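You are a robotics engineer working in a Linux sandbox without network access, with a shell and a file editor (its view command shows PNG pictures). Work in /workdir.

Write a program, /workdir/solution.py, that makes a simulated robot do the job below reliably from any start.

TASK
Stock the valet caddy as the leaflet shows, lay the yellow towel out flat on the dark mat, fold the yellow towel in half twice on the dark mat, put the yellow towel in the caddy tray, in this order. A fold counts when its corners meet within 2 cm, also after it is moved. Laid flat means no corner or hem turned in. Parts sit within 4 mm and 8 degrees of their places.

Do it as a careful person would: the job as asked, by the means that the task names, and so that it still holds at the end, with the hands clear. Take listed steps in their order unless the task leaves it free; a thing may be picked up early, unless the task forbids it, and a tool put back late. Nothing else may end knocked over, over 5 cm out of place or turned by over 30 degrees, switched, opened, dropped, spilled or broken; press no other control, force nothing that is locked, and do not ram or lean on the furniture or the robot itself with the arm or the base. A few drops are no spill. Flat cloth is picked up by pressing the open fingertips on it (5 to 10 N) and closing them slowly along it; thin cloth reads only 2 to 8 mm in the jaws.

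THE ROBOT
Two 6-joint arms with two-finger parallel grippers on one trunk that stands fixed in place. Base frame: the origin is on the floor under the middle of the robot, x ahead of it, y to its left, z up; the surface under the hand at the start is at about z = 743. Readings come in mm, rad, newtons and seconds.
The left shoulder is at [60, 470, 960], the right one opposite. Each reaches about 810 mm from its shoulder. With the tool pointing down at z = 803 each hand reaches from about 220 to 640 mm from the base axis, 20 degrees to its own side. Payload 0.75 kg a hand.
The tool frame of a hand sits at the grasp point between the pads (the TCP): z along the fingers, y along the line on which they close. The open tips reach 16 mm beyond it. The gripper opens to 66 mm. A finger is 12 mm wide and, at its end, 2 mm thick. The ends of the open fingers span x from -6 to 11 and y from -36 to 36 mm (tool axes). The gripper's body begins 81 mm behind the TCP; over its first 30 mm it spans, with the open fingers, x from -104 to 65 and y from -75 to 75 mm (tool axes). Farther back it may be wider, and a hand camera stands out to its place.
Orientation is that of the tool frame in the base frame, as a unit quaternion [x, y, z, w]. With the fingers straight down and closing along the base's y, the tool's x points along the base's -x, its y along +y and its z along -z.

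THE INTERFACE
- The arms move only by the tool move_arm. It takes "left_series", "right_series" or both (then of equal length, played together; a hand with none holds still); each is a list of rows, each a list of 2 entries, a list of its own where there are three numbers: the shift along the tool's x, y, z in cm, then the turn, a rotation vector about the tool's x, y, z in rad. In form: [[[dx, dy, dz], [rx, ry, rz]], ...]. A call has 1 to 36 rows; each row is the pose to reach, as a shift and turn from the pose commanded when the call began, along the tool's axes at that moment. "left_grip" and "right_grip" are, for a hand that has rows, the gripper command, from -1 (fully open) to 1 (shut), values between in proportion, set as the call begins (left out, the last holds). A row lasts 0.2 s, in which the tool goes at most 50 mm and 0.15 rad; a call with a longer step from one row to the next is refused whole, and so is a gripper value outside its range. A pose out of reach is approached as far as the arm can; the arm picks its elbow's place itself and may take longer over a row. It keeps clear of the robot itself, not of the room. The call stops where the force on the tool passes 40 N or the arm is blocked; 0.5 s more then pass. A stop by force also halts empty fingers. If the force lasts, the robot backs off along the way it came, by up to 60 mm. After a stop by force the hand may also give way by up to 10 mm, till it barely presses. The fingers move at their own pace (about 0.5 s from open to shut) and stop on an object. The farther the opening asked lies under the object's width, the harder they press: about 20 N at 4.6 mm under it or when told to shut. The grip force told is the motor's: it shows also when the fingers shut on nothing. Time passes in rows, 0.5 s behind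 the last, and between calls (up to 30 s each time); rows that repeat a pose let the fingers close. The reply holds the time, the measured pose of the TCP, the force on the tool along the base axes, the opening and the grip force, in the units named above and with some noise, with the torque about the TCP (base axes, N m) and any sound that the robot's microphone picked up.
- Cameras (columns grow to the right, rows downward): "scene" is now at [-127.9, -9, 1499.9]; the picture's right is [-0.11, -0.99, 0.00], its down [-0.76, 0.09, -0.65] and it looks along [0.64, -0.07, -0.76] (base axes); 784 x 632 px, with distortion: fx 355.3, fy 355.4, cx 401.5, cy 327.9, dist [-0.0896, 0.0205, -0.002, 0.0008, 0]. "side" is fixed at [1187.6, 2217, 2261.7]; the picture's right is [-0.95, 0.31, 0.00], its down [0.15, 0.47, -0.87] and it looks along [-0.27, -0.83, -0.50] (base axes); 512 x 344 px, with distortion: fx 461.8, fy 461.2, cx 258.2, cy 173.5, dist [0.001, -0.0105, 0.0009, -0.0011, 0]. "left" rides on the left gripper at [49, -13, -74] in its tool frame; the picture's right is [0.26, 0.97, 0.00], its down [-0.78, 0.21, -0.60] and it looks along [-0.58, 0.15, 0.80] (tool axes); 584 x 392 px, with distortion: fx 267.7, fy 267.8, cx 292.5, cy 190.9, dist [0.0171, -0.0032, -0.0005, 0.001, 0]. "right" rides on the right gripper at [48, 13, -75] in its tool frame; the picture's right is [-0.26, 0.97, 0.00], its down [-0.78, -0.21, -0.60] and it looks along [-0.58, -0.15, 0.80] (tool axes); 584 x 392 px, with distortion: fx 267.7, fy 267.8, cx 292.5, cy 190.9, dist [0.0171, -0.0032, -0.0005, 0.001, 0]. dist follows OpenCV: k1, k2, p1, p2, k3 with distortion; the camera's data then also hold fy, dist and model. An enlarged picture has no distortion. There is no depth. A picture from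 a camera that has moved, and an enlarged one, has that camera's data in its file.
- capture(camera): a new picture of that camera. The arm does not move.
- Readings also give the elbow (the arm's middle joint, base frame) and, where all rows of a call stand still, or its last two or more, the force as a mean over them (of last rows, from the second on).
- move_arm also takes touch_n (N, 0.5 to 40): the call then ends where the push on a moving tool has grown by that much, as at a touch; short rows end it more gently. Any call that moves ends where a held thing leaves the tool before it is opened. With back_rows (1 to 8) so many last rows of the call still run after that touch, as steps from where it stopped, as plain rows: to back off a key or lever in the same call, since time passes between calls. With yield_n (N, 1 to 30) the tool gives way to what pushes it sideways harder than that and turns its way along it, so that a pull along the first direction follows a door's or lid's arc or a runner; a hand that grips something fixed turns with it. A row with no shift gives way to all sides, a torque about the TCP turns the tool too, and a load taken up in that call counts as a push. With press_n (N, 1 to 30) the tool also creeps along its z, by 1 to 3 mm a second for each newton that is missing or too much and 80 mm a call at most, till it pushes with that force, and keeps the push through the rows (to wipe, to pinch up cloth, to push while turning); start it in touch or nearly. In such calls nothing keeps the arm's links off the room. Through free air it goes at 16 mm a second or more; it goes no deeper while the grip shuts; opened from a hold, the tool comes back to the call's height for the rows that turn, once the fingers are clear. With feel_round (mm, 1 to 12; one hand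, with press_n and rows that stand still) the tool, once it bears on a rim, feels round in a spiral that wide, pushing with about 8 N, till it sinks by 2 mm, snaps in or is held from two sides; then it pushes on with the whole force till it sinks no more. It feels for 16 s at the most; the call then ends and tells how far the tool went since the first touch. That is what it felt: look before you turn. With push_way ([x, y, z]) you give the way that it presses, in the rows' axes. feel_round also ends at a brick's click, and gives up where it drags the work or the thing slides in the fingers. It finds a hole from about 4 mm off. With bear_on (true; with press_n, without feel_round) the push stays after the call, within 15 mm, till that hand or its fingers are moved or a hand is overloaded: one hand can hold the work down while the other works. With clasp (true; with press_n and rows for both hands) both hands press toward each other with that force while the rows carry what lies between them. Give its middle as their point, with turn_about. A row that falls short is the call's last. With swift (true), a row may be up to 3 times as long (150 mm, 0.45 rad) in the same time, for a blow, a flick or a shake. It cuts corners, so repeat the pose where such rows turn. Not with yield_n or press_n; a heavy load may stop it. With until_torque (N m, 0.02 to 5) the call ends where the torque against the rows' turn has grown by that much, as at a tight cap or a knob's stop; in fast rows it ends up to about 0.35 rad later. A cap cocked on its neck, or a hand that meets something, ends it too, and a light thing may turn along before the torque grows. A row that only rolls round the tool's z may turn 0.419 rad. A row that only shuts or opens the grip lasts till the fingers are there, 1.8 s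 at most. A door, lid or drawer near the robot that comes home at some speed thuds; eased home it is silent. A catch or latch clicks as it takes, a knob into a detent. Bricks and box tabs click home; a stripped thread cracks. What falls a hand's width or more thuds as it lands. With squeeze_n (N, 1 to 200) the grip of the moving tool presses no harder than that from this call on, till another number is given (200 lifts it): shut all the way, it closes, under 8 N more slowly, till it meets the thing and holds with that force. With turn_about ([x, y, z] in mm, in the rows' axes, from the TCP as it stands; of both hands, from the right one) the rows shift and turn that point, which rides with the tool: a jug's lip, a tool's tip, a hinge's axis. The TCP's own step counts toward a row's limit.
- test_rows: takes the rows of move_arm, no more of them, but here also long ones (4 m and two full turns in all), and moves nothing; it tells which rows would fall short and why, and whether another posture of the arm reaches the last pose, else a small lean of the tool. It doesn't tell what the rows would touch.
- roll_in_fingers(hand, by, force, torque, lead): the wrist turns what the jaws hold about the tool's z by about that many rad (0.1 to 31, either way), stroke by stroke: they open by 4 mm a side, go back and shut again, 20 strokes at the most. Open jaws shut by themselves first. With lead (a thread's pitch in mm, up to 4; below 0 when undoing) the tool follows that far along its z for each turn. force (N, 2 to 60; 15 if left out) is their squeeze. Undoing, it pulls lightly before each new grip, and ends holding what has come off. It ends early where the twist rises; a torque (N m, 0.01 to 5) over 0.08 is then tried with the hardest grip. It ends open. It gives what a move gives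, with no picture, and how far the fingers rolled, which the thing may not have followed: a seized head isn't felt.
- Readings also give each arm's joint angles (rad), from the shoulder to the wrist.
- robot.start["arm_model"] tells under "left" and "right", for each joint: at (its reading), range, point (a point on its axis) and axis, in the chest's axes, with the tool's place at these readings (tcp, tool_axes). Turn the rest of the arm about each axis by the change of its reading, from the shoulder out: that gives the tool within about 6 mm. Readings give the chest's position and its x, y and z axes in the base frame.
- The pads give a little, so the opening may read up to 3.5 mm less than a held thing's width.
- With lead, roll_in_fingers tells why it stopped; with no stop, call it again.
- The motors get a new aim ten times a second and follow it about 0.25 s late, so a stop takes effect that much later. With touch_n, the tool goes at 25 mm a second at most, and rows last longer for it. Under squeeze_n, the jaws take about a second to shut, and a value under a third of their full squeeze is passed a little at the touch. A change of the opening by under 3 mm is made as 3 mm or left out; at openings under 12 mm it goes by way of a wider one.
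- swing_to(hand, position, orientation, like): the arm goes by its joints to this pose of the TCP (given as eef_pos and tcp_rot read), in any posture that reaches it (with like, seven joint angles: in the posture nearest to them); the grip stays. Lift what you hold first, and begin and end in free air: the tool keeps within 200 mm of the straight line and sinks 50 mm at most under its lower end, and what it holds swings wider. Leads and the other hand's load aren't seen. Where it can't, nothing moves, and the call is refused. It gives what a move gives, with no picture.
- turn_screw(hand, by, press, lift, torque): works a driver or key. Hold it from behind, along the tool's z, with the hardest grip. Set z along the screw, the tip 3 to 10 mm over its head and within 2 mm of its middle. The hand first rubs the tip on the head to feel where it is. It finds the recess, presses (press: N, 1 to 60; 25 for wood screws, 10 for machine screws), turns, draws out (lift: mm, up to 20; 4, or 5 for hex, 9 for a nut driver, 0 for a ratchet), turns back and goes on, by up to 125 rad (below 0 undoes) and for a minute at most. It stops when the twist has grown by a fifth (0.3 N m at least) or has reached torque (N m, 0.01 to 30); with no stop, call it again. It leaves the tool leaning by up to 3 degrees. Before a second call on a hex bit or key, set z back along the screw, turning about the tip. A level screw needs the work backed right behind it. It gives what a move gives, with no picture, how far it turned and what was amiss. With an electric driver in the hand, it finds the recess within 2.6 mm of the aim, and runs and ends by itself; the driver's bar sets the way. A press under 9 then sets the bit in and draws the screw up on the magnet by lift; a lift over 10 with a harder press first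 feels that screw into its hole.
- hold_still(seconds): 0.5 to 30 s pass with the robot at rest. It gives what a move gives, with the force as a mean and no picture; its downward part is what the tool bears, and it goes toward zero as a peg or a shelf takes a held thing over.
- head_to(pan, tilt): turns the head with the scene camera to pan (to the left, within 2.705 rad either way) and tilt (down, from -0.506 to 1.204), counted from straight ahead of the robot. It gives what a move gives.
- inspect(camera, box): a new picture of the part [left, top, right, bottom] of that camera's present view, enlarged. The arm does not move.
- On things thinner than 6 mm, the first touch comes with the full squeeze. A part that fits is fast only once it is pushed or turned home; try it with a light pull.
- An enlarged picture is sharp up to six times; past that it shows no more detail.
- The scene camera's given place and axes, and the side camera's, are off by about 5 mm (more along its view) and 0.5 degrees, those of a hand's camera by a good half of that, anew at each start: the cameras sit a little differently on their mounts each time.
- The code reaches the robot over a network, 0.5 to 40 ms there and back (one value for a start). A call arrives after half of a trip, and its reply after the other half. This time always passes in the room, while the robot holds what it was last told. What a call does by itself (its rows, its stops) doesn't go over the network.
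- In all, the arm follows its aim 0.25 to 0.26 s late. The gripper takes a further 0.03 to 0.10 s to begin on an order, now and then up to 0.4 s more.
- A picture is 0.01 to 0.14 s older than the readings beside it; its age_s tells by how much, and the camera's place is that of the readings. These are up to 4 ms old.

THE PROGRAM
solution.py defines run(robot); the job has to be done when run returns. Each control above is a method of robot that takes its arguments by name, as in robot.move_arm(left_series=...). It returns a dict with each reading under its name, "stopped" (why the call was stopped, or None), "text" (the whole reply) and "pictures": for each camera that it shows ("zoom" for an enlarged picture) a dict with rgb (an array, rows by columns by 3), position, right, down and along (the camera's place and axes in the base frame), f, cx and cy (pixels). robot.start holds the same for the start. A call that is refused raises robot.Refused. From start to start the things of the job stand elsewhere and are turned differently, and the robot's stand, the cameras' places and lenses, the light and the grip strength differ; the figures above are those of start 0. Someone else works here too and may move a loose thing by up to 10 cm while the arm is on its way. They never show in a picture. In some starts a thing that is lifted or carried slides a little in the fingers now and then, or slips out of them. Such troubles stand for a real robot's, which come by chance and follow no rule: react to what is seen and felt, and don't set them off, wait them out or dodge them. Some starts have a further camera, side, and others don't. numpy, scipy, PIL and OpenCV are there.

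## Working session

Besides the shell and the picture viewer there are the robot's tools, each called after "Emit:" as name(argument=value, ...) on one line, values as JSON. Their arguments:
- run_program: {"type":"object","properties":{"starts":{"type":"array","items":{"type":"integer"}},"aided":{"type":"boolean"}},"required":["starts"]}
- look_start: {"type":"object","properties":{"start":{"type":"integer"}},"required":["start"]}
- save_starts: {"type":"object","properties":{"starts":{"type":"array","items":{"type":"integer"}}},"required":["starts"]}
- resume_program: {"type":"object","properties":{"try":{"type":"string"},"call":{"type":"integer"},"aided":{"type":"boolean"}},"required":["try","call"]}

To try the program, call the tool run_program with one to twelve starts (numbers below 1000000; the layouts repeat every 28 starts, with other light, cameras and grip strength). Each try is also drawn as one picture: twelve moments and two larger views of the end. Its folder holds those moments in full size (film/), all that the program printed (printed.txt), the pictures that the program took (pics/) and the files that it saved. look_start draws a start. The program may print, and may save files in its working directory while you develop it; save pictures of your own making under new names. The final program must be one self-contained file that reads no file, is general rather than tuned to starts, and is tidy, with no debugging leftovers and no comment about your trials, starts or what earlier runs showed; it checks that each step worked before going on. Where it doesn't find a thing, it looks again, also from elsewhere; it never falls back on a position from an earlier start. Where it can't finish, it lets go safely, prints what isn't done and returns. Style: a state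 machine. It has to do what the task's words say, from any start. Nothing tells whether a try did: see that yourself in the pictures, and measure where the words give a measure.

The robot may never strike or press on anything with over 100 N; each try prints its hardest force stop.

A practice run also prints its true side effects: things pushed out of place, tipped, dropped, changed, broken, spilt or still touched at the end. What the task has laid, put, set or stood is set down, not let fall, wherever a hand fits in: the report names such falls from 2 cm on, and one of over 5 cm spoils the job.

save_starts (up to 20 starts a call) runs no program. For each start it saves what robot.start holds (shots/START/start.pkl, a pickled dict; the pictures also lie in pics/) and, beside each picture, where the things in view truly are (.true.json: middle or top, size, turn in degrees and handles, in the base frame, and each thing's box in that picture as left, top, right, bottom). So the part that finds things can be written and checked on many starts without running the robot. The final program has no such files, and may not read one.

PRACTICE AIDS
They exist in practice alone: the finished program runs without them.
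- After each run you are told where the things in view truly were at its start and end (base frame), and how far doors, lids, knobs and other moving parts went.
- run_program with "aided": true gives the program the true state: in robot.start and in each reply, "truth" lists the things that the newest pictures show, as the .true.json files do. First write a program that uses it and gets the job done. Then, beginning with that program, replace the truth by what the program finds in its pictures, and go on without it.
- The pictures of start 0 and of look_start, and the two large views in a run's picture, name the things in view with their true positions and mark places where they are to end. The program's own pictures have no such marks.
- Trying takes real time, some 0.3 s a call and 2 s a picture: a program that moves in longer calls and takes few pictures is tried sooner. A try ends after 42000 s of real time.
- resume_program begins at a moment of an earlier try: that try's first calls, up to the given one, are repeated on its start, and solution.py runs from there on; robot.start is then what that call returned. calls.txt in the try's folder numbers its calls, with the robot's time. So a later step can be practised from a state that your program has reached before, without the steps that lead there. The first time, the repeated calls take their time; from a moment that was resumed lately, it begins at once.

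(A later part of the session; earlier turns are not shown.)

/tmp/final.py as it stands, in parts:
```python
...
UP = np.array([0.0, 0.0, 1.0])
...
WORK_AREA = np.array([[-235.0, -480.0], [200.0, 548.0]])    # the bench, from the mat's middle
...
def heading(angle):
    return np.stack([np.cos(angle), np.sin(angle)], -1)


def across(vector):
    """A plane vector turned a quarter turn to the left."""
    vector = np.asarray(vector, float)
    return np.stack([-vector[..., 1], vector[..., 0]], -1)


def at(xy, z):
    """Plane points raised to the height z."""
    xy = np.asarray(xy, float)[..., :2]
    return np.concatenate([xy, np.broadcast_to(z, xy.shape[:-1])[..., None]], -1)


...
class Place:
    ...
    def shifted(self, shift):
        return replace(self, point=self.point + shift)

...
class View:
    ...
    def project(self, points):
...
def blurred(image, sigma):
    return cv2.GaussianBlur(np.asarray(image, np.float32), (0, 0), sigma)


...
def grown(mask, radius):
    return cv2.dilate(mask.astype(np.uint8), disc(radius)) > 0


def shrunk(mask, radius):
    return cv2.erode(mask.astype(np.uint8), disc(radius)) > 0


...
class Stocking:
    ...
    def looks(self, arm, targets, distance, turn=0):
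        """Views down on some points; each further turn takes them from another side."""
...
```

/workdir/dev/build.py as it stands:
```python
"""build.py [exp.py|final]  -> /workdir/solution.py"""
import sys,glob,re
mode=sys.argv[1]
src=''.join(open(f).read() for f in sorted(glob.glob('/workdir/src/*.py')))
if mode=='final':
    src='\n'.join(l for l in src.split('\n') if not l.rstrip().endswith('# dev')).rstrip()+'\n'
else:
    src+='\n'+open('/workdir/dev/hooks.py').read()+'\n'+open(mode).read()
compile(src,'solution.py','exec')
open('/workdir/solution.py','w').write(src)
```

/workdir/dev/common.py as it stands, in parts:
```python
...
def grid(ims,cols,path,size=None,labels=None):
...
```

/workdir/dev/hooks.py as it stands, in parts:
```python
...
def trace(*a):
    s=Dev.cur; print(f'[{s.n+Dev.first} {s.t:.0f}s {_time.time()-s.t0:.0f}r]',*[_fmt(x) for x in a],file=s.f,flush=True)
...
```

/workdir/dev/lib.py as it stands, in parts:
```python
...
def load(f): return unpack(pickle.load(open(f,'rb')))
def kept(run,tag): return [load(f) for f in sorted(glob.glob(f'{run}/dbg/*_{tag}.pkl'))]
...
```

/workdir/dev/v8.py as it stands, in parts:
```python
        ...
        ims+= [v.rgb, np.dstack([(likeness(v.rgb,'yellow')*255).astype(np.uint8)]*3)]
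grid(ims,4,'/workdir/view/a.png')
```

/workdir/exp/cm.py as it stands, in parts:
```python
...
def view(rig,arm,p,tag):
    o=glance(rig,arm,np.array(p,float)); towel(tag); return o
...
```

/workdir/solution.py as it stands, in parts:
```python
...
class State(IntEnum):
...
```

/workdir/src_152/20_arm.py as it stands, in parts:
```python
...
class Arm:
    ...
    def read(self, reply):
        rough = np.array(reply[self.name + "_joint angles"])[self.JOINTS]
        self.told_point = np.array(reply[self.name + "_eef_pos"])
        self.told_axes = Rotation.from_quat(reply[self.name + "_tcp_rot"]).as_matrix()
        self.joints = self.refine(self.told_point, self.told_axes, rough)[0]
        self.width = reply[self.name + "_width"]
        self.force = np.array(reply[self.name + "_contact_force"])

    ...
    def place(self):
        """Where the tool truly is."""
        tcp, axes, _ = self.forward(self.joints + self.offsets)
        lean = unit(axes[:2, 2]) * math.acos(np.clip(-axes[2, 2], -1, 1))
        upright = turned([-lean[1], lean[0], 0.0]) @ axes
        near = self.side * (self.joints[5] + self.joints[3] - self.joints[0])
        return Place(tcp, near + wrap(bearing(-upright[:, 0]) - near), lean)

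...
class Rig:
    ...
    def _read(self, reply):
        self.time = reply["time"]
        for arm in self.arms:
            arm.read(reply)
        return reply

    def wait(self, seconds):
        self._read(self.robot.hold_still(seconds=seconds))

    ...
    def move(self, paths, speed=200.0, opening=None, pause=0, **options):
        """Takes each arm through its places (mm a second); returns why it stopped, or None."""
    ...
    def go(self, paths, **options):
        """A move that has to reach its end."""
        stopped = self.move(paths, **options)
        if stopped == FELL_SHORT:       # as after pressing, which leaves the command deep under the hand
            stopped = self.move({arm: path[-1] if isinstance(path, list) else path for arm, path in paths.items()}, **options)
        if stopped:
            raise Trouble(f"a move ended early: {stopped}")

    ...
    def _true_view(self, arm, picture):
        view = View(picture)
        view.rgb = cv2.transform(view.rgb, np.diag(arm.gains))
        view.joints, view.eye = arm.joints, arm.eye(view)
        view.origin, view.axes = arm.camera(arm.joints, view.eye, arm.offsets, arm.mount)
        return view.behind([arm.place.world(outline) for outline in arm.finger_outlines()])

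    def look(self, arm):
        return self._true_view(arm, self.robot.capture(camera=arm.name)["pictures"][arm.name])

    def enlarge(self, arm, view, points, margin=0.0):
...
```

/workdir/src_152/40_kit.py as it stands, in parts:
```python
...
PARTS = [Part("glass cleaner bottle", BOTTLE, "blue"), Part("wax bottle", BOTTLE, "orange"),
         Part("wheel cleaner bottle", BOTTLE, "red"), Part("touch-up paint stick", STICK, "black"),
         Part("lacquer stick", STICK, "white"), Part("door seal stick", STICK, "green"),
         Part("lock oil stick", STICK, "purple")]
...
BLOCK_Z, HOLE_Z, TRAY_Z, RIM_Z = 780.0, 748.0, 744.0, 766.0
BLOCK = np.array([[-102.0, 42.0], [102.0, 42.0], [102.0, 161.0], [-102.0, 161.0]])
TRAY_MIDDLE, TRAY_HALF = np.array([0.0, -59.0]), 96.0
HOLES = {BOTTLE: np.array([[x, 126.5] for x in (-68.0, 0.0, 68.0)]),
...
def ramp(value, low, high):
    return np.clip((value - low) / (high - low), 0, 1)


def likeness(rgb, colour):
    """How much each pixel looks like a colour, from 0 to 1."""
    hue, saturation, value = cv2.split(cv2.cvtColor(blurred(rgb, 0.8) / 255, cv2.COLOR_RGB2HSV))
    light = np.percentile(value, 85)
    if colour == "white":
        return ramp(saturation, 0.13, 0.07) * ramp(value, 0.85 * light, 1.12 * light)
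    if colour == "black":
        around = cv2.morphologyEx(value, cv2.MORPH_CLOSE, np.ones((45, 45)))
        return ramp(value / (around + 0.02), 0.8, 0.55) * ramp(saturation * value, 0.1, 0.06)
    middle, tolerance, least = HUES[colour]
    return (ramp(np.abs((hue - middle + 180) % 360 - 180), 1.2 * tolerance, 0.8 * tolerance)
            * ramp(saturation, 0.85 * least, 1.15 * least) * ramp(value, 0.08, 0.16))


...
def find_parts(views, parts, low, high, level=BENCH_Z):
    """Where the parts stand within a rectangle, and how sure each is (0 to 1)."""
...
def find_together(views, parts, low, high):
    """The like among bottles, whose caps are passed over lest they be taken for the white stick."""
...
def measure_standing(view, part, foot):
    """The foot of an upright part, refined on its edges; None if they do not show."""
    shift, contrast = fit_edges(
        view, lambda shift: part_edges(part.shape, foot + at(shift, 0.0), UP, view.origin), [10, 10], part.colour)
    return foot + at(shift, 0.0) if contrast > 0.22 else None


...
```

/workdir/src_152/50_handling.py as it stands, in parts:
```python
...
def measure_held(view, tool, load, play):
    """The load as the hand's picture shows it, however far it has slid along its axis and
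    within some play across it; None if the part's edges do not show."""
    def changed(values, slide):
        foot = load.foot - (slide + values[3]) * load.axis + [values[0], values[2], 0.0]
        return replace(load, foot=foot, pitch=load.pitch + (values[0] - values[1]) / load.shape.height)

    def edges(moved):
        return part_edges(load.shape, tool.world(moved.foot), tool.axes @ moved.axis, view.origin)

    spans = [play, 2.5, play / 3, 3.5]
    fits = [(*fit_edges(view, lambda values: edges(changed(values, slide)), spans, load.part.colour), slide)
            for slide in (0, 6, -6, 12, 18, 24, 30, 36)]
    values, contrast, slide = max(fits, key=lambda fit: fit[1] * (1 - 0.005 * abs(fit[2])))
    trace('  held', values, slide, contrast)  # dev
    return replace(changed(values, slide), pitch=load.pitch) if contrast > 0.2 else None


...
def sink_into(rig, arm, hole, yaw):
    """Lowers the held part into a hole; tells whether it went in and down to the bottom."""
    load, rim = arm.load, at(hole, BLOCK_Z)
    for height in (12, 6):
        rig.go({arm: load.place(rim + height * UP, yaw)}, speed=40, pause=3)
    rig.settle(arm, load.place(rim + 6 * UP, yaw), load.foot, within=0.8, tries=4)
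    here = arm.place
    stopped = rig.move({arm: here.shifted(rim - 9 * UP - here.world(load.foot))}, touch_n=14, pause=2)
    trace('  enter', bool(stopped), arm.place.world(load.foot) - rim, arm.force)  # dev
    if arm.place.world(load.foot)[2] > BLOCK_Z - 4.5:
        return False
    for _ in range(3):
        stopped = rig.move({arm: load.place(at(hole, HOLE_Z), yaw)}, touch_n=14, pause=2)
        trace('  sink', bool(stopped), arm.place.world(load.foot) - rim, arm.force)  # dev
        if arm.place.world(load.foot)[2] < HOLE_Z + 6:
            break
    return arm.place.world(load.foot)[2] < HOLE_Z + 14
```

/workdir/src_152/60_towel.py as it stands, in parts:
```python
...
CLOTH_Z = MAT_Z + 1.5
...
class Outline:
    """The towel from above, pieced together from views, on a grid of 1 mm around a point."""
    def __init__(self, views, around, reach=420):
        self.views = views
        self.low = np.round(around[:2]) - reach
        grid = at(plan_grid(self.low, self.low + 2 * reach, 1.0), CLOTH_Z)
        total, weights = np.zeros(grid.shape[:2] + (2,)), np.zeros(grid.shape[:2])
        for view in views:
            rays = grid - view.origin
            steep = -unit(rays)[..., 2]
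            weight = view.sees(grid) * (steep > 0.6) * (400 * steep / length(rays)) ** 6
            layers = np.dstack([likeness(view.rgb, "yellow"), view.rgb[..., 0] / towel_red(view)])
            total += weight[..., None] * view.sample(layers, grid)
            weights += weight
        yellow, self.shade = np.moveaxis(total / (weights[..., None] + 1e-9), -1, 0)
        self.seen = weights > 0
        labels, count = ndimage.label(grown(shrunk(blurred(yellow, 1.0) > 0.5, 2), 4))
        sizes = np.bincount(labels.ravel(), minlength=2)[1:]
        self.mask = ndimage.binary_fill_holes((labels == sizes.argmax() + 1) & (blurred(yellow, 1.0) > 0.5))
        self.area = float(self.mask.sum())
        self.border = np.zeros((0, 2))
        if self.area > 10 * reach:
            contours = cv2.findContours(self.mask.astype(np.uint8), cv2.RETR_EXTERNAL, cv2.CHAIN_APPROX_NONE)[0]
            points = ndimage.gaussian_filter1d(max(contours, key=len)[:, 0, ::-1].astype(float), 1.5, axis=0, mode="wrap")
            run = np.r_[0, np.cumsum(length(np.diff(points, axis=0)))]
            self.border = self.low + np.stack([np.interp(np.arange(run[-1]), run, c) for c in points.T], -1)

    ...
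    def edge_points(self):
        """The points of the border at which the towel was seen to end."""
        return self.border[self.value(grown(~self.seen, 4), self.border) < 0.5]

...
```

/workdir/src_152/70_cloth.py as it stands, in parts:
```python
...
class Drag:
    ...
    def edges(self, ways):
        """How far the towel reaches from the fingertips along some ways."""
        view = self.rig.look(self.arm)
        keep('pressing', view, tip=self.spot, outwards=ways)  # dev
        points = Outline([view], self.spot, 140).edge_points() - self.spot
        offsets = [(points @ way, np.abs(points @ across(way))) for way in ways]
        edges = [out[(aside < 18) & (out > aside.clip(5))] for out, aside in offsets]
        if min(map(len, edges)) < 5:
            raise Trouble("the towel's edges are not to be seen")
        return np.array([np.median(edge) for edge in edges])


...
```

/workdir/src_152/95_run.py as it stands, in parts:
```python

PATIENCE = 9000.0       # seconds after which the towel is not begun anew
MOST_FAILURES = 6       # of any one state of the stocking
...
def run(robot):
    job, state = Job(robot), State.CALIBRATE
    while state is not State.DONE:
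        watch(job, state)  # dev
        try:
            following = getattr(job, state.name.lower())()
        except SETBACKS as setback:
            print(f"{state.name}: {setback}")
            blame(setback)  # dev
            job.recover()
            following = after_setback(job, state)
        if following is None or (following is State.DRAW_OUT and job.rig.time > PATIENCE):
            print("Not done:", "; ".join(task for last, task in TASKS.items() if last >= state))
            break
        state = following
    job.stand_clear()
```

```bash
cd /workdir/dev; cat > v9.py <<'E'
from lib import *
R='/workdir/runs/152_start'
def last(n,tag,i=-1): return load(sorted(glob.glob(f'{R}{n}/dbg/*_{tag}.pkl'))[i])
ims=[]
ims+=[v.rgb for v in last(552,'items',0)['obj'][:2]]
ims+=[k['obj'].rgb for k in kept(R+'552','hover') if k['part']=='lacquer stick'][:1]
ims+=[k['obj'].rgb for k in kept(R+'558','held')][-1:]
for n in (557,562):
    k=last(n,'pressing'); v=k['obj']; o=Outline([v],k['tip'],140); im=v.rgb.copy()
    for u in v.project(at(o.edge_points(),CLOTH_Z)): cv2.circle(im,(int(u[0]),int(u[1])),1,(255,0,0),-1)
    w=k['outwards'][0]
    for s in (-18,18):
        P=v.project(at(np.array([k['tip']+s*across(w)+d*w for d in range(0,110,3)]),CLOTH_Z))
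        for u in P: cv2.circle(im,(int(u[0]),int(u[1])),1,(0,0,255),-1)
    ims.append(im); ims.append(last(n,'scan')['obj'][0].rgb)
grid(ims,4,'/workdir/view/a.png')
E
python3 v9.py; grep -n "def outermost" -A8 ../src/60_towel.py; grep -n "def edge_points" -A8 ../src/60_towel.py; grep -n "def look" -A12 ../src/20_arm.py; cat ../runs/1[45]*/log.txt | grep "^\[.*\]   held" | awk '{s=$(NF-1); c=$NF; b=int(c*20)/20; n[b]++; if (s>=12) m[b]++} END{for(b in n) print b, n[b], m[b]+0}' | sort -n; grep -H "^\[.*\]   held.* \(12\|18\|24\|30\|36\) " ../runs/1[345]*/log.txt | cut -c9-130 | tail -30
```

```text
131:    def outermost(self, way):
132-        return self.border[(self.border @ way).argmax()]
133-
134-    def ends(self, hem):
135-        """Spots on the very edge of the cloth near both ends of a hem, and the way out across it."""
136-        first, second = heading(self.box()[0].yaw + (0.25 + 0.5 * np.array(hem)) * math.pi)
137-        outward, along = unit(first + second), unit(first - second)
138-        return np.array([self.outermost(outward + 0.7 * way) - 5 * outward - 11 * way for way in (along, -along)]), outward
139-
158:    def edge_points(self):
159-        """The points of the border at which the towel was seen to end."""
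160-        return self.border[self.value(grown(~self.seen, 4), self.border) < 0.5]
161-
162-    def corner_near(self, guess, ways):
163-        """The corner near a guess from which two edges run along these ways; None if it is not seen."""
164-        ways = np.array(ways)
165-        local = (self.edge_points() - guess) @ ways.T
166-        local = local[length(local) < 100]
338:    def look(self, arm):
339-        return self._true_view(arm, self.robot.capture(camera=arm.name)["pictures"][arm.name])
340-
341-    def enlarge(self, arm, view, points, margin=0.0):
342-        """An enlarged picture of the part of a present view that holds the points."""
343-        pixels = view.project(points).reshape(-1, 2)
344-        low = np.clip(pixels.min(0) - margin, 0, view.size - 12)
345-        high = np.clip(pixels.max(0) + margin, low + 10, view.size - 1)
346-        reply = self.robot.inspect(camera=arm.name, box=[int(v) for v in (*low, *high)])
347-        return self._true_view(arm, reply["pictures"]["zoom"])
348-
349-
0.15 8 0
0.2 15 1
0.25 31 0
0.3 67 3
0.35 142 2
0.4 300 1
0.45 388 2
0.5 395 5
0.55 386 2
0.6 370 0
0.65 253 2
0.7 79 0
0.75 6 0
0.8 1 0
135_start366/log.txt:[166 273s 270r]   held [0.8,0.63,-0.14,2.63] 24 0.49
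135_start366/log.txt:[170 282s 281r]   held [0.48,0.34,0.03,1.4] 12 0.50
135_start368/log.txt:[103 165s 168r]   held [-0.74,-0.41,0.78,1.16] 24 0.39
135_start369/log.txt:[126 208s 207r]   held [2.53,2.84,0.07,-0.53] 24 0.58
136_start392/log.txt:[148 246s 256r]   held [0.4,0.08,0.35,2.51] 24 0.37
136_start393/log.txt:[77 123s 135r]   held [1.67,2.59,0.15,4.66] 24 0.57
137_start428/log.txt:[64 106s 117r]   held [1.42,0.8,-0.27,4.66] 30 0.54
138_start448/log.txt:[170 278s 278r]   held [-0.6,-0.22,0.29,2.98] 24 0.56
138_start455/log.txt:[123 200s 205r]   held [0.6,1.16,0.29,0.3] 24 0.58
138_start465/log.txt:[89 144s 148r]   held [2.94,2.46,0.35,1.63] 24 0.55
138_start466/log.txt:[152 244s 253r]   held [-0.8,-1.18,0.36,2.46] 24 0.45
146_start482/log.txt:[105 163s 191r]   held [-0.61,-0.34,-0.35,0.76] 24 0.34
146_start485/log.txt:[119 194s 227r]   held [-0.46,-0.29,0.15,3.73] 24 0.59
146_start495/log.txt:[132 204s 244r]   held [1.34,1.3,0.53,4.54] 24 0.51
148_start519/log.txt:[80 131s 152r]   held [0.74,3.21,0.11,2.8] 30 0.33
148_start525/log.txt:[328 494s 522r]   held [1.13,1.45,-0.18,2.93] 18 0.34
150_start532/log.txt:[103 164s 196r]   held [-0.73,-1.66,0.04,3.14] 24 0.37
150_start532/log.txt:[105 167s 200r]   held [0.22,1.0,0.15,-0.22] 24 0.53
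150_start534/log.txt:[170 280s 332r]   held [1.4,0.67,0.29,4.2] 24 0.56
150_start535/log.txt:[162 239s 295r]   held [1.81,0.21,0.4,1.87] 24 0.41
150_start538/log.txt:[269 419s 515r]   held [3.7,-1.29,-0.38,3.5] 30 0.46
150_start540/log.txt:[65 106s 129r]   held [1.4,0.97,-0.03,1.86] 24 0.49
150_start540/log.txt:[208 320s 392r]   held [1.04,-1.21,0.1,-0.7] 12 0.54
151_start544/log.txt:[108 169s 174r]   held [0.8,0.8,0.18,-1.35] 24 0.39
151_start544/log.txt:[298 456s 446r]   held [0.67,-1.83,0.8,-2.98] 24 0.51
151_start548/log.txt:[253 392s 382r]   held [0.21,-1.09,-0.22,3.09] 12 0.52
151_start551/log.txt:[88 146s 151r]   held [0.81,1.08,0.98,2.81] 24 0.65
151_start551/log.txt:[214 332s 329r]   held [-0.2,0.83,1.2,-0.06] 12 0.65
152_start558/log.txt:[195 309s 396r]   held [0.98,3.29,0.04,2.87] 30 0.23
```

View /workdir/view/a.png

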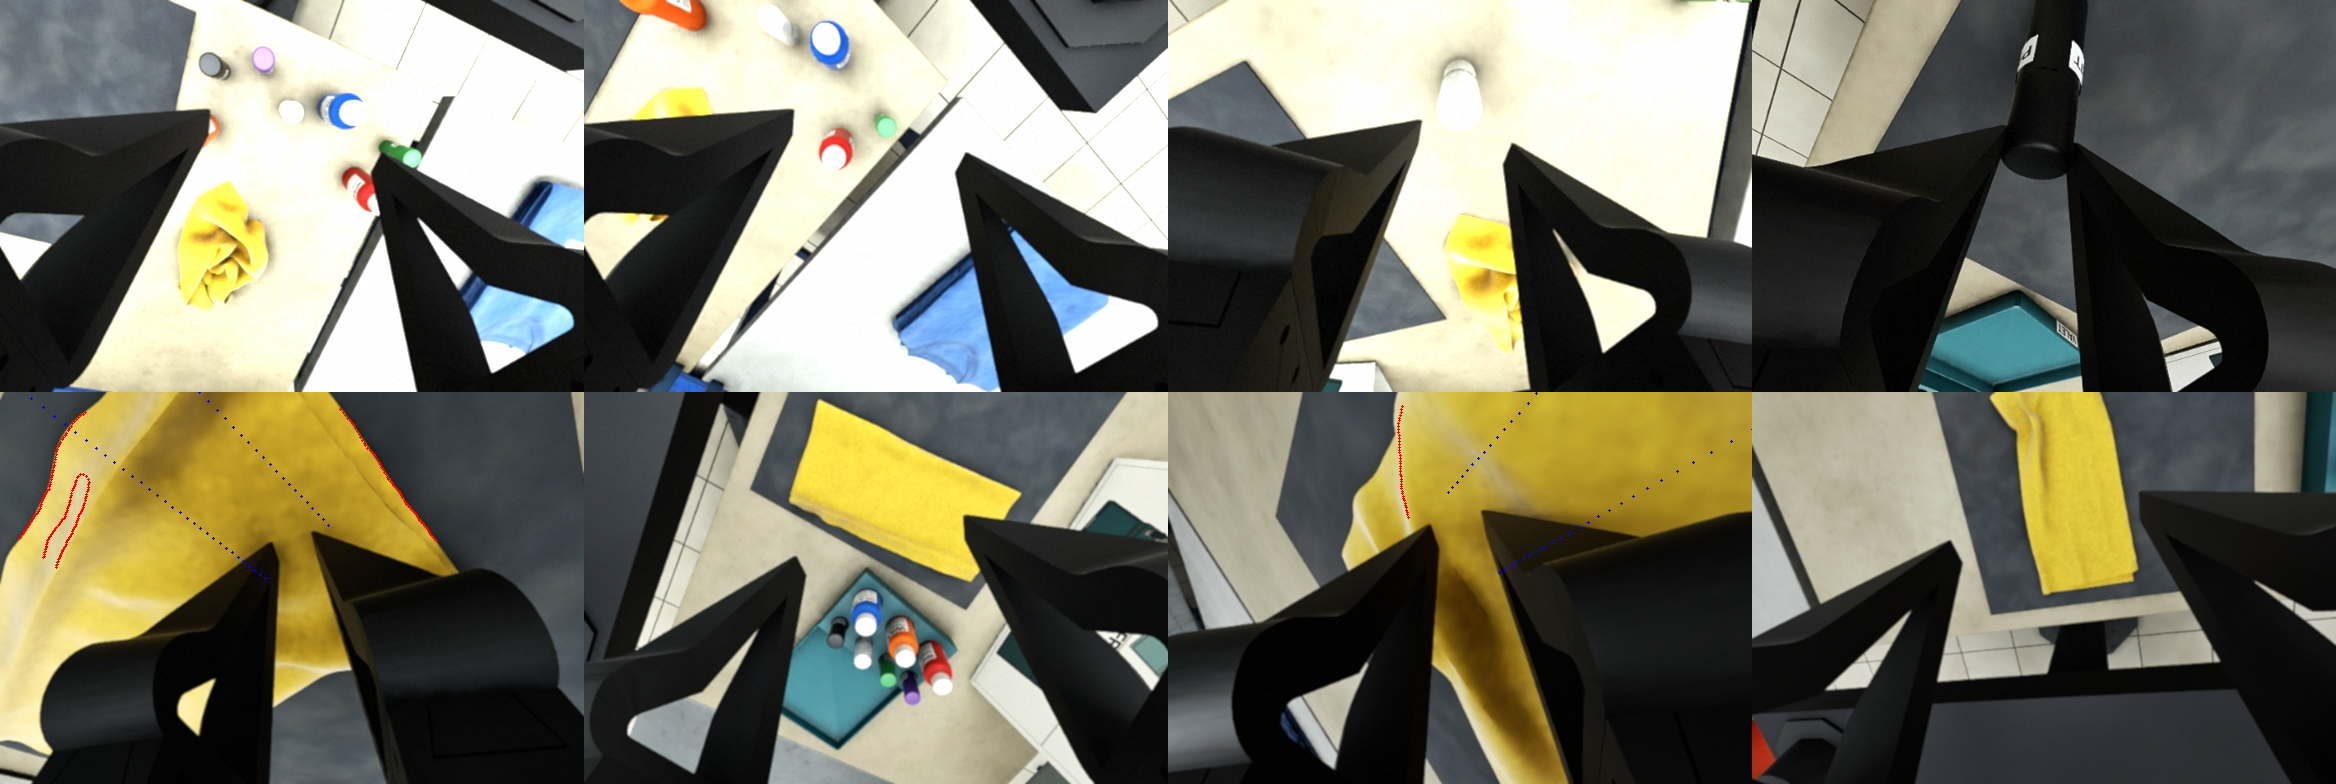

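```bash
cd /workdir; for n in 151_start545 152_start564 152_start565; do awk '/== CHECK_STOCK/{f=1} /== FIND_TOWEL/{exit} f' runs/$n/log.txt | grep "seated black\|parts \|TROUBLE\|black seen\|RESULT black" | cut -c1-110 | tr '\n' ';' | cut -c1-1100; echo; done; cat > /tmp/e2.py <<'E'
import sys; sys.path.insert(0,'dev'); from edit import *
sub('src/50_handling.py',('if contrast > 0.2 else None','if contrast > 0.2 + 0.0033 * abs(slide) else None'),
("    stopped = rig.move({arm: here.shifted(rim - 9 * UP","    rig.move({arm: here.shifted(rim - 9 * UP"),("trace('  enter', bool(stopped), ","trace('  enter', "),
("        stopped = rig.move({arm: load.place(at(hole, HOLE_Z)","        rig.move({arm: load.place(at(hole, HOLE_Z)"),("trace('  sink', bool(stopped), ","trace('  sink', "),
("    return view\n\n\n\n","    return view\n\n\n"))
sub('src/40_kit.py',('''        return ramp(saturation, 0.13, 0.07) * ramp(value, 0.85 * light, 1.12 * light)
''','''        washed_out = ramp(np.percentile(rgb[..., 1], 75), 235, 250)      # which pales the bench, too
        return ramp(saturation + 0.05 * washed_out, 0.13, 0.07) * ramp(value / light, 0.85, 1.12 - 0.12 * washed_out)
'''),('TRAY_MIDDLE, TRAY_HALF = np.array([0.0, -59.0]), 96.0','TRAY_MIDDLE = np.array([0.0, -59.0])'))
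sub(T,('        self.views = views\n',''),('labels, count = ndimage.label(grown(shrunk(blurred(yellow, 1.0) > 0.5, 2), 4))','labels = ndimage.label(grown(shrunk(blurred(yellow, 1.0) > 0.5, 2), 4))[0]'))
E
python3 /tmp/e2.py; grep -n "def wait" -B1 -A4 src/20_arm.py; grep -n "\.views\|\.wait(" src/*.py dev/hooks.py | head -5; cd dev; cat > t27.py <<'E'
from lib import *
W=PARTS[4]; r='/workdir/runs/152_start552'
k=load(sorted(glob.glob(f'{r}/dbg/*_items.pkl'))[1]); mat=kept(r,'cal')[0]['obj']['mat']; low,high=mat.origin+WORK_AREA
print([np.percentile(v.rgb[...,1],75) for v in k['obj']])
for p,f in find_together(k['obj'],PARTS[:3]+[W],low,high).items(): print(p.colour,f,k['truth'][p.name]['centre'])
for k in [k for k in kept(r,'hover') if k['part']==W.name][:1]:
    v=k['obj']; foot=k['foot']; xy,sure=find_parts([v],[W],foot[:2]-110,foot[:2]+110)[W]; print(np.percentile(v.rgb[...,1],75),xy,sure,measure_standing(v,W,at(xy,foot[2])),k['truth'][W.name]['centre'])
E
cat > t28.py <<'E'
from lib import *
B=PARTS[3]; ims=[]
for r in ('151_start545','152_start564','152_start565'):
    k=kept('/workdir/runs/'+r,'stock')[0]; v=k['obj']; ims.append(v.rgb)
grid(ims,3,'/workdir/view/a.png')
E
(timeout 40 python3 t27.py & timeout 40 python3 t28.py; wait)
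```

```text
[373 569s 557r]   seated black 0.00;[375 571s 559r]   seated black 0.28;[377 573s 561r]   seated black 0.10;[379 576s 564r]   seated black 0.15;[381 580s 567r]   seated black 0.22;[382 585s 571r] TROUBLE the touch-up paint stick does not stand in its hole;[395 600s 587r] parts [black,[209.4,229.8],0.22];[403 616s 602r] parts [black,[206.4,163.8],0.20];[412 632s 617r] parts [black,[320.4,-424.2],0.68];[414 642s 625r] black seen 0.68 [-51.0,0.0] [-51.5,1.3,0.0];[416 644s 627r] black seen 0.62 [3.0,0.0] [3.36,0.22,0.0];[436 671s 659r] RESULT black [-77.3,68.5] 790.00 0 [350.00,-483.00,760.00];[437 671s 659r]   seated black 0.56;[441 676s 664r]   seated black 0.00;[443 678s 666r]   seated black 0.31;[445 681s 668r]   seated black 0.19;[447 683s 671r]   seated black 0.48;

[362 544s 688r]   seated black 0.00;[364 546s 690r]   seated black 0.22;[366 549s 693r]   seated black 0.19;[368 552s 696r]   seated black 0.16;[370 556s 700r]   seated black 0.17;[371 561s 704r] TROUBLE the touch-up paint stick does not stand in its hole;[386 582s 729r] parts [black,[226.9,72.4],0.12];[394 592s 740r] parts [black,[418.9,-476.6],0.27];[403 609s 760r] parts [black,[415.9,-473.6],0.55];[405 617s 768r] black seen 0.71 [3.0,9.0] [3.2,9.4,0.0];[426 644s 806r] RESULT black [-76.7,68.8] 790.00 0 [420.00,-564.00,760.00];[427 644s 806r]   seated black 0.66;[433 651s 815r]   seated black 0.71;

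[359 546s 692r]   seated black 0.00;[361 548s 694r]   seated black 0.21;[363 550s 696r]   seated black 0.25;[365 553s 699r]   seated black 0.33;[367 556s 703r]   seated black 0.20;[368 561s 707r] TROUBLE the touch-up paint stick does not stand in its hole;[381 583s 731r] parts [black,[623.9,66.8],0.09];[389 590s 742r] parts [black,[602.9,30.8],0.09];[398 606s 760r] parts [black,[542.9,-512.2],0.27];[398 606s 760r] TROUBLE not all parts are to be seen;[407 626s 781r] parts [black,[254.9,180.8],0.11];[416 654s 810r] parts [black,[254.9,180.8],0.11];[425 670s 829r] parts [black,[254.9,180.8],0.11];[425 670s 829r] TROUBLE not all parts are to be seen;[434 692s 851r] parts [black,[254.9,141.8],0.08];[442 703s 864r] parts [black,[500.9,-500.2],0.22];[452 729s 891r] parts [black,[494.9,-494.2],0.38];[454 734s 895r] black seen 0.71 [3.0,9.0] [3.6,9.0,0.0];[477 764s 939r] RESULT black [-76.5,67.2] 790.00 0 [531.00,-583.00,760.00];[478 764s 939r]   seated black 0.63;[482 771s 949r]   seated black 0.70;

184-
185:    def wait(self, seconds):
186-        self._read(self.robot.hold_still(seconds=seconds))
187-
188-    @staticmethod
189-    def _steps(paths, speed):
src/60_towel.py:41:        self.views = views
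[np.float64(255.0), np.float64(255.0), np.float64(255.0), np.float64(255.0), np.float64(194.0), np.float64(230.0), np.float64(248.0), np.float64(234.0)]
blue (array([342.45, 311.36]), 0.5798116907961303) [334.0, 312.0, 800.0]
orange (array([429.45, 146.36]), 0.7406945662064987) [422.0, 144.0, 800.0]
red (array([429.45, 392.36]), 0.5468187722093899) [424.0, 393.0, 800.0]
white (array([363.45, 251.36]), 0.3489894216710871) [357.0, 252.0, 782.0]
255.0 [354.45 257.36] 0.29140371542710525 None [357.0, 252.0, 782.0]
Traceback (most recent call last):
  File "/tmp/e2.py", line 2, in <module>
    sub('src/50_handling.py',('if contrast > 0.2 else None','if contrast > 0.2 + 0.0033 * abs(slide) else None'),
    ~~~^^^^^^^^^^^^^^^^^^^^^^^^^^^^^^^^^^^^^^^^^^^^^^^^^^^^^^^^^^^^^^^^^^^^^^^^^^^^^^^^^^^^^^^^^^^^^^^^^^^^^^^^^^
    ("    stopped = rig.move({arm: here.shifted(rim - 9 * UP","    rig.move({arm: here.shifted(rim - 9 * UP"),("trace('  enter', bool(stopped), ","trace('  enter', "),
    ^^^^^^^^^^^^^^^^^^^^^^^^^^^^^^^^^^^^^^^^^^^^^^^^^^^^^^^^^^^^^^^^^^^^^^^^^^^^^^^^^^^^^^^^^^^^^^^^^^^^^^^^^^^^^^^^^^^^^^^^^^^^^^^^^^^^^^^^^^^^^^^^^^^^^^^^^^^^^^^^^^^
    ("        stopped = rig.move({arm: load.place(at(hole, HOLE_Z)","        rig.move({arm: load.place(at(hole, HOLE_Z)"),("trace('  sink', bool(stopped), ","trace('  sink', "),
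    ^^^^^^^^^^^^^^^^^^^^^^^^^^^^^^^^^^^^^^^^^^^^^^^^^^^^^^^^^^^^^^^^^^^^^^^^^^^^^^^^^^^^^^^^^^^^^^^^^^^^^^^^^^^^^^^^^^^^^^^^^^^^^^^^^^^^^^^^^^^^^^^^^^^^^^^^^^^^^^^^^^^^^^^^^^^^^
    ("    return view\n\n\n\n","    return view\n\n\n"))
    ^^^^^^^^^^^^^^^^^^^^^^^^^^^^^^^^^^^^^^^^^^^^^^^^^^^^
  File "/workdir/dev/edit.py", line 4, in sub
    assert s.count(a)==1,(path,a,s.count(a))
           ^^^^^^^^^^^^^
AssertionError: ('src/50_handling.py', '    return view\n\n\n\n', 0)
```

View /workdir/view/a.png

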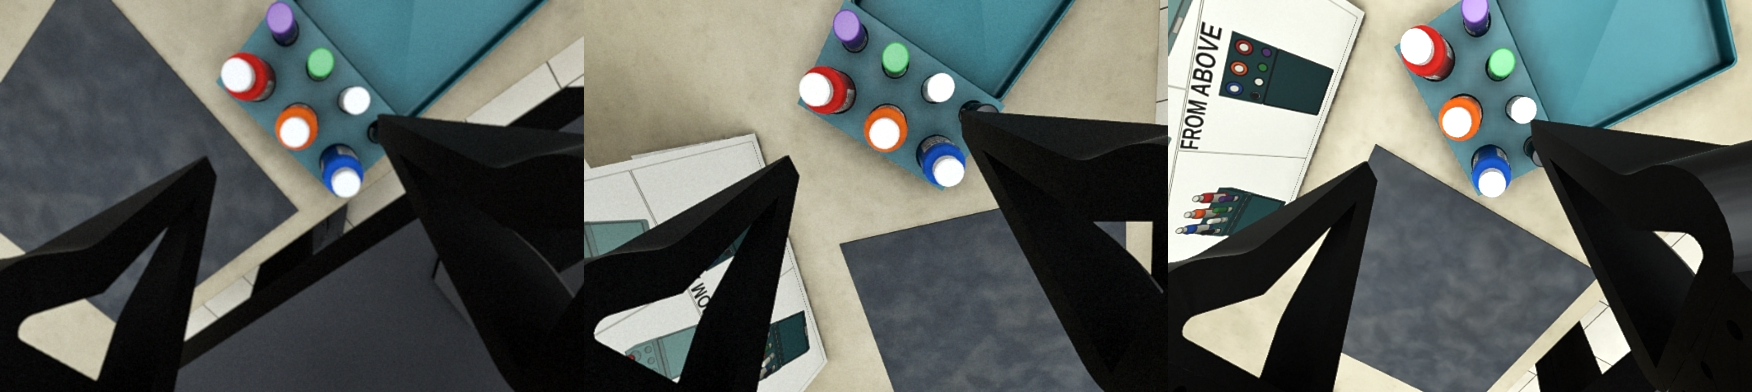

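```bash
cd /workdir; python3 - <<'E'
s=open('/tmp/e2.py').read().replace(''',
("    return view\\n\\n\\n\\n","    return view\\n\\n\\n"))''',')')
s+='''
sub(A,("""    def wait(self, seconds):
        self._read(self.robot.hold_still(seconds=seconds))

""",""))
sub(S,("""            closer = (other for turn in range(4) for other in self.looks(arm, [top], 240, turn))
""","""            beside = top + at(70 * heading(np.arange(6) * 2.4), 0.0)
            closer = (other for target in beside for other in self.looks(arm, [target], 270))
"""))
'''
exec(s)
E
cd dev; timeout 40 python3 t27.py; grep -n "def viewpoints" -B14 -A16 ../src/20_arm.py
```

```text
[np.float64(255.0), np.float64(255.0), np.float64(255.0), np.float64(255.0), np.float64(194.0), np.float64(230.0), np.float64(248.0), np.float64(234.0)]
blue (array([342.45, 314.36]), 0.8236741259525973) [334.0, 312.0, 800.0]
orange (array([429.45, 146.36]), 0.7641987367109819) [422.0, 144.0, 800.0]
red (array([435.45, 392.36]), 0.660360318452034) [424.0, 393.0, 800.0]
white (array([363.45, 251.36]), 0.7662899205178926) [357.0, 252.0, 782.0]
255.0 [360.45 254.36] 0.6906887659659752 None [357.0, 252.0, 782.0]
112-    def leaning(self, point, yaw=None, most=0.7, spare=12.0):
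113-        """The most upright place, leaning away from the shoulder, that reaches a point."""
114-        way = unit(point[:2] - self.shoulder[:2])
115-        for angle in np.arange(0.0, most + 0.01, 0.05):
116-            place = Place(np.array(point, float), bearing(way) if yaw is None else yaw, way * angle)
117-            if self.reaches(place.shifted(at(way * spare, spare))):
118-                return place
119-        raise Trouble(f"the {self.name} hand does not reach {np.round(point)}")
120-
121-    def aimed(self, target, distance, yaw, lean):
122-        """The place from which the camera sees a target just beyond the open fingertips."""
123-        axes = Place(target, yaw, lean).axes
124-        return Place(target - axes @ (self.eye_point + distance * SIGHT_LINE), yaw, lean)
125-
126:    def viewpoints(self, target, distance, lowest):
127-        """Places from which to look down on a target, the best first and each from another side."""
128-        azimuth, found = self.azimuth(target), []
129-        for roll in (0.0, 0.8, -0.8, 1.6, -1.6, 2.4, -2.4):
130-            for outward in np.arange(0.0, 0.9, 0.1):
131-                lean = outward * heading(azimuth) - 0.3 * heading(azimuth + roll)
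132-                place = self.aimed(target, distance, azimuth + roll, lean)
133-                if place.point[2] > lowest and self.reaches(place, self.aimed(target, distance, azimuth + roll, 0.9 * lean)):
134-                    found.append((outward + 0.05 * abs(place.yaw - self.place.yaw), place))
135-                    break
136-        return [place for _, place in sorted(found, key=lambda pair: pair[0])]
137-
138-    def within_reach(self, place):
139-        """A place in free air, leaning further out or in if that is needed to reach it."""
140-        way = unit(place.point[:2] - self.shoulder[:2])
141-        for angle in sorted(0.05 * np.arange(-10, 29), key=lambda angle: abs(angle - 0.01)):
142-            leant = replace(place, lean=place.lean + way * angle)
```

```bash
cd /workdir; cat > /tmp/e3.py <<'E'
import sys; sys.path.insert(0,'dev'); from edit import *
sub('src/40_kit.py',('''        washed_out = ramp(np.percentile(rgb[..., 1], 75), 235, 250)      # which pales the bench, too
        return ramp(saturation + 0.05 * washed_out, 0.13, 0.07) * ramp(value / light, 0.85, 1.12 - 0.12 * washed_out)
''','''        pallor = overexposure(rgb)
        return ramp(saturation + 0.05 * pallor, 0.13, 0.07) * ramp(value / light, 0.85, 1.12 - 0.12 * pallor)
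'''),('''def likeness(rgb, colour):''','''def overexposure(rgb):
    """How far a picture is washed out, from 0 to 1."""
    return float(ramp(np.percentile(rgb[..., 1], 75), 238, 252))


def likeness(rgb, colour):'''),
('''    return foot + at(shift, 0.0) if contrast > 0.22 else None''','''    trace('  standing', shift, contrast)  # dev
    return foot + at(shift, 0.0) if contrast > 0.22 - 0.12 * overexposure(view.rgb) else None'''))
sub('src/95_run.py',('PATIENCE = 9000.0       # seconds after which the towel is not begun anew','PATIENCE = 2000.0       # seconds after which a towel that does not lie flat is given up'),
('''        if following is None or (following is State.DRAW_OUT and job.rig.time > PATIENCE):''','''        if following is None or (state is State.FIND_TOWEL and following < State.TURN_BACK and job.rig.time > PATIENCE):'''))
E
python3 /tmp/e3.py; cd dev; sed -i 's/^W=PARTS/import lib; lib.trace=print\nW=PARTS/; /find_together/d' t27.py; (timeout 40 python3 t27.py & timeout 40 python3 dry2.py 6 2>&1 | tail -5 | cut -c1-400; wait); cd ..; python3 dev/build.py final; python3 dev/lint.py solution.py; cp -r src src_153; sed -n '/^class Rig/,/^# ------.*calib/p' solution.py | head -215
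```

```text
[np.float64(255.0), np.float64(255.0), np.float64(255.0), np.float64(255.0), np.float64(194.0), np.float64(230.0), np.float64(248.0), np.float64(234.0)]
  standing [ 2.2  -0.39] 0.16337114572525024
255.0 [360.45 254.36] 0.6906887659659752 [362.64 253.97 740.  ] [357.0, 252.0, 782.0]
H03b H01b H01n H23b H23n H12b shy (0.6, 0.0) sq 2 -2 0 6 [435.0, 40.0] ok 30 [428.   0.] {'O': 0.73, 'A': 0.54}
     ('parts', 'STRETCH') (11, ('right', [576.0, -156.0, 750.0], 0.58, [0.2, 0.1]))
     ('parts', 'STOW') (11, ('right', [457.0, -403.0, 782.0], 1.94, [0.0, 0.0]))
once: ['__enter__', '__exit__']
attrs never read set()
2682 lines; longest 134
class Rig:
    """The robot's controls in terms of true places."""

    def __init__(self, robot):
        self.robot, self.time = robot, robot.start["time"]
        self.left, self.right = self.arms = [Arm(name, robot.start) for name in ("left", "right")]

    def other(self, arm):
        return self.right if arm is self.left else self.left

    def _read(self, reply):
        self.time = reply["time"]
        for arm in self.arms:
            arm.read(reply)
        return reply

    @staticmethod
    def _steps(paths, speed):
        """The paths cut into rows, with the same number of rows for each arm."""
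        steps = {arm: [] for arm in paths}
        starts = {arm: arm.place for arm in paths}
        for goals in zip(*paths.values()):
            goals = dict(zip(paths, goals))
            count = max(max(length(goal.point - starts[arm].point),
                            330 * length(turn_of(goal.axes @ starts[arm].axes.T)),
                            330 * abs(goal.yaw - starts[arm].yaw))
                        for arm, goal in goals.items()) / (0.2 * speed)
            count = max(1, math.ceil(count))
            for arm, goal in goals.items():
                steps[arm] += [starts[arm].toward(goal, (i + 1) / count) for i in range(count)]
            starts = goals
        return steps

    def _keep_apart(self, ways):
        now = {arm: arm.place for arm in self.arms}
        least = min(5.0, hands_apart(*now.values()) - 2)
        for places in zip(*ways.values()):
            if hands_apart(*{**now, **dict(zip(ways, places))}.values()) < least:
                raise Trouble("the hands would meet")

    def move(self, paths, speed=200.0, opening=None, pause=0, **options):
        """Takes each arm through its places (mm a second); returns why it stopped, or None."""
        paths = {arm: path if isinstance(path, list) else [path] for arm, path in paths.items()}
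        plans, ways = {}, self._steps(paths, speed)
        self._keep_apart(ways)
        for arm, steps in ways.items():
            plans[arm] = [arm.solve(step, slack=0.1) for step in steps + steps[-1:] * pause]
            if any(joints is None for joints in plans[arm]):
                raise Trouble(f"a way is out of the {arm.name} hand's reach")
        first, count = 0, len(next(iter(plans.values())))
        while first < count:
            call = dict(options)
            lags = {}
            for arm, plan in plans.items():
                call[arm.name + "_series"], lags[arm] = self._rows(arm, plan[first:first + 36])
            stopped = self._call(call, plans, opening)
            for arm, lag in lags.items():
                arm.lag = lag * (0.0 if stopped else 1.0)
            brushed = re.search(r"row (\d+).*left the tool", stopped or "")
            if stopped and (not brushed or any(arm.load for arm in plans)):
                return stopped
            first += max(1, int(brushed[1]) - 1) if brushed else 36     # cloth that slides off is no hindrance
        short = any(length(arm.place.point - path[-1].point) > 25 for arm, path in paths.items())
        return FELL_SHORT if short else None

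    @staticmethod
    def _rows(arm, plan):
        """Rows that lead the joints by their friction's lag, and the lag at their end."""
        origin, axes, _ = arm.forward(arm.joints + arm.lag)
        rows, lag, last = [], arm.lag, arm.joints
        shift, turn = np.zeros(3), np.eye(3)
        for joints in plan:
            lag, last = arm.lag_after(lag, joints - last), joints
            tcp, tool, _ = arm.forward(joints + lag)
            step, swing = axes.T @ (tcp - origin) - shift, turn_of(turn.T @ axes.T @ tool)
            share = 1 / max(1.0, length(step) / 49, length(swing) / 0.147)
            shift, turn = shift + share * step, turn @ turned(share * swing)
            rows.append([(shift / 10).tolist(), turn_of(turn).tolist()])
        return rows, lag

    def _call(self, call, arms, opening):
        if opening is not None:
            for arm in arms:
                call[arm.name + "_grip"] = float(np.clip(1 - 2 * opening / FULL_OPENING, -1, 1))
                arm.shut = opening == 0
        try:
            return self._read(self.robot.move_arm(**call))["stopped"]
        except self.robot.Refused as refusal:
            raise Trouble(f"a move was refused: {refusal}") from None

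    def allows(self, arm, place):
        """Whether the robot lets a hand go straight to a place, which may be near its own deck."""
        origin, axes, _ = arm.forward(arm.joints + arm.lag)
        joints = arm.solve(place, slack=0.1)
        if joints is None:
            return False
        tcp, tool, _ = arm.forward(joints)
        row = [(axes.T @ (tcp - origin) / 10).tolist(), turn_of(axes.T @ tool).tolist()]
        return "fall short" not in self.robot.test_rows(**{arm.name + "_series": [row]})["text"]

    def stay(self, arms, rows=1, opening=None, **options):
        """Rows that stand still, to work the fingers or to press."""
        call = {arm.name + "_series": [[[0, 0, 0], [0, 0, 0]]] * rows for arm in arms}
        return self._call({**call, **options}, arms, opening)

    def press(self, shifts, force, rows, opening=None, **options):
        """Presses hands down while each slides by its shift in all but the last two rows."""
        call, shares = {"press_n": force}, np.minimum(np.arange(1, rows + 1) / (rows - 2), 1.0)
        for arm, shift in shifts.items():
            step = at(shift, 0.0) @ arm.told_axes
            call[arm.name + "_series"] = [[(share * step / 10).tolist(), [0, 0, 0]] for share in shares]
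        call["push_way"] = unit(sum(-UP @ arm.told_axes for arm in shifts)).tolist()
        return self._call({**call, **options}, list(shifts), opening)

    def go(self, paths, **options):
        """A move that has to reach its end."""
        stopped = self.move(paths, **options)
        if stopped == FELL_SHORT:       # as after pressing, which leaves the command deep under the hand
            stopped = self.move({arm: path[-1] if isinstance(path, list) else path for arm, path in paths.items()}, **options)
        if stopped:
            raise Trouble(f"a move ended early: {stopped}")

    def settle(self, arm, goal, spot=np.zeros(3), within=1.0, tries=3):
        """Corrects sideways until a spot that rides with the tool stands where the goal has it."""
        for _ in range(tries):
            here = arm.place
            miss = (goal.world(spot) - here.world(spot))[:2]
            if length(miss) < within:
                return
            self.go({arm: here.shifted(at(0.8 * miss, -0.7))}, pause=3)

    def travel(self, arm, goal, height=TRAVEL_Z, **options):
        """Goes up, over and down to a place."""
        here = arm.place
        path = [goal]
        if goal.point[2] < height - 5:
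            path.insert(0, arm.within_reach(goal.at_height(height)))
        if here.point[2] < height - 15:
            path.insert(0, arm.within_reach(here.at_height(height)))
        self.go({arm: path}, **options)

    def step_clear(self, arm):
        """Takes a hand a step away from the other, in the best way that is free."""
        there = self.other(arm).place
        steps = [arm.place.shifted(at(90 * way, 25.0)) for way in heading(arm.side * np.linspace(0, math.pi, 7))]
        for step in sorted(steps, key=lambda step: -hands_apart(step, there)):
            with suppress(Trouble):
                if clearance(arm.within_reach(step), arm.width, arm.obstacles) > 5:
                    return self.go({arm: arm.within_reach(step)})

    def rest(self, arm):
        """Draws a hand back to its own side, out of the other's way."""
        goal = Place(at(arm.shoulder[:2] + [270.0, 0.0], TRAVEL_Z + 40), 0.0)
        if hands_apart(arm.place.at_height(self.other(arm).place.point[2]), self.other(arm).place) < 60:
            self.step_clear(arm)
        if length(arm.place.point - goal.point) > 60:
            self.travel(arm, goal)

    def _true_view(self, arm, picture):
        view = View(picture)
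        view.rgb = cv2.transform(view.rgb, np.diag(arm.gains))
        view.joints, view.eye = arm.joints, arm.eye(view)
        view.origin, view.axes = arm.camera(arm.joints, view.eye, arm.offsets, arm.mount)
        return view.behind([arm.place.world(outline) for outline in arm.finger_outlines()])

    def look(self, arm):
        return self._true_view(arm, self.robot.capture(camera=arm.name)["pictures"][arm.name])

    def enlarge(self, arm, view, points, margin=0.0):
        """An enlarged picture of the part of a present view that holds the points."""
        pixels = view.project(points).reshape(-1, 2)
        low = np.clip(pixels.min(0) - margin, 0, view.size - 12)
        high = np.clip(pixels.max(0) + margin, low + 10, view.size - 1)
        reply = self.robot.inspect(camera=arm.name, box=[int(v) for v in (*low, *high)])
        return self._true_view(arm, reply["pictures"]["zoom"])


# ---------------------------------------------------------------- calibration on the mat
```

```bash
cd /workdir; sed -i 's/^PATIENCE = 2000.0/PATIENCE = 1800.0/' src/95_run.py; python3 dev/build.py final; tail -42 solution.py; ls -d runs/*start56[6-9] runs/*start57[0-7] 2>/dev/null; df -h /workdir | tail -1
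```

```text
    def stand_clear(self):
        for arm in self.rig.arms:
            with suppress(Trouble):
                self.rig.rest(arm)


PATIENCE = 1800.0       # seconds after which a towel that does not lie flat is given up
MOST_FAILURES = 6       # of any one state of the stocking
TASKS = {State.CHECK_STOCK: "stock the caddy", State.TURN_BACK: "lay the towel out flat",
         State.CHECK_FOLDS: "fold it twice", State.CHECK_TRAY: "put it in the tray"}       # by their last states
RESUMPTIONS = {State.MATCH_ONCE: State.MATCH_ONCE, State.FOLD_AGAIN: State.MATCH_ONCE,       # which keep the folds
               State.SMOOTH: State.CHECK_FOLDS, State.STOW: State.CHECK_FOLDS,
               State.MATCH_AGAIN: State.MATCH_AGAIN, State.CHECK_TRAY: State.MATCH_AGAIN}
SETBACKS = (Trouble, ValueError, IndexError, cv2.error)     # the others come of a picture that makes no sense


def after_setback(job, state):
    """The state with which to go on once one has failed; None if it is time to give up."""
    job.failures[state] += 1
    if state in RESUMPTIONS and job.failures[state] % 3:
        return RESUMPTIONS[state]
    if state >= State.FIND_TOWEL:
        return State.FIND_TOWEL if job.failures[state] < 10 * MOST_FAILURES else None
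    if job.failures[state] >= MOST_FAILURES:
        return None
    return State.FIND_CADDY if state >= State.STAND_UP else state


def run(robot):
    job, state = Job(robot), State.CALIBRATE
    while state is not State.DONE:
        try:
            following = getattr(job, state.name.lower())()
        except SETBACKS as setback:
            print(f"{state.name}: {setback}")
            job.recover()
            following = after_setback(job, state)
        if following is None or (state is State.FIND_TOWEL and following < State.TURN_BACK and job.rig.time > PATIENCE):
            print("Not done:", "; ".join(task for last, task in TASKS.items() if last >= state))
            break
        state = following
    job.stand_clear()
/dev/vda        252G   15G   67G  18% /
```

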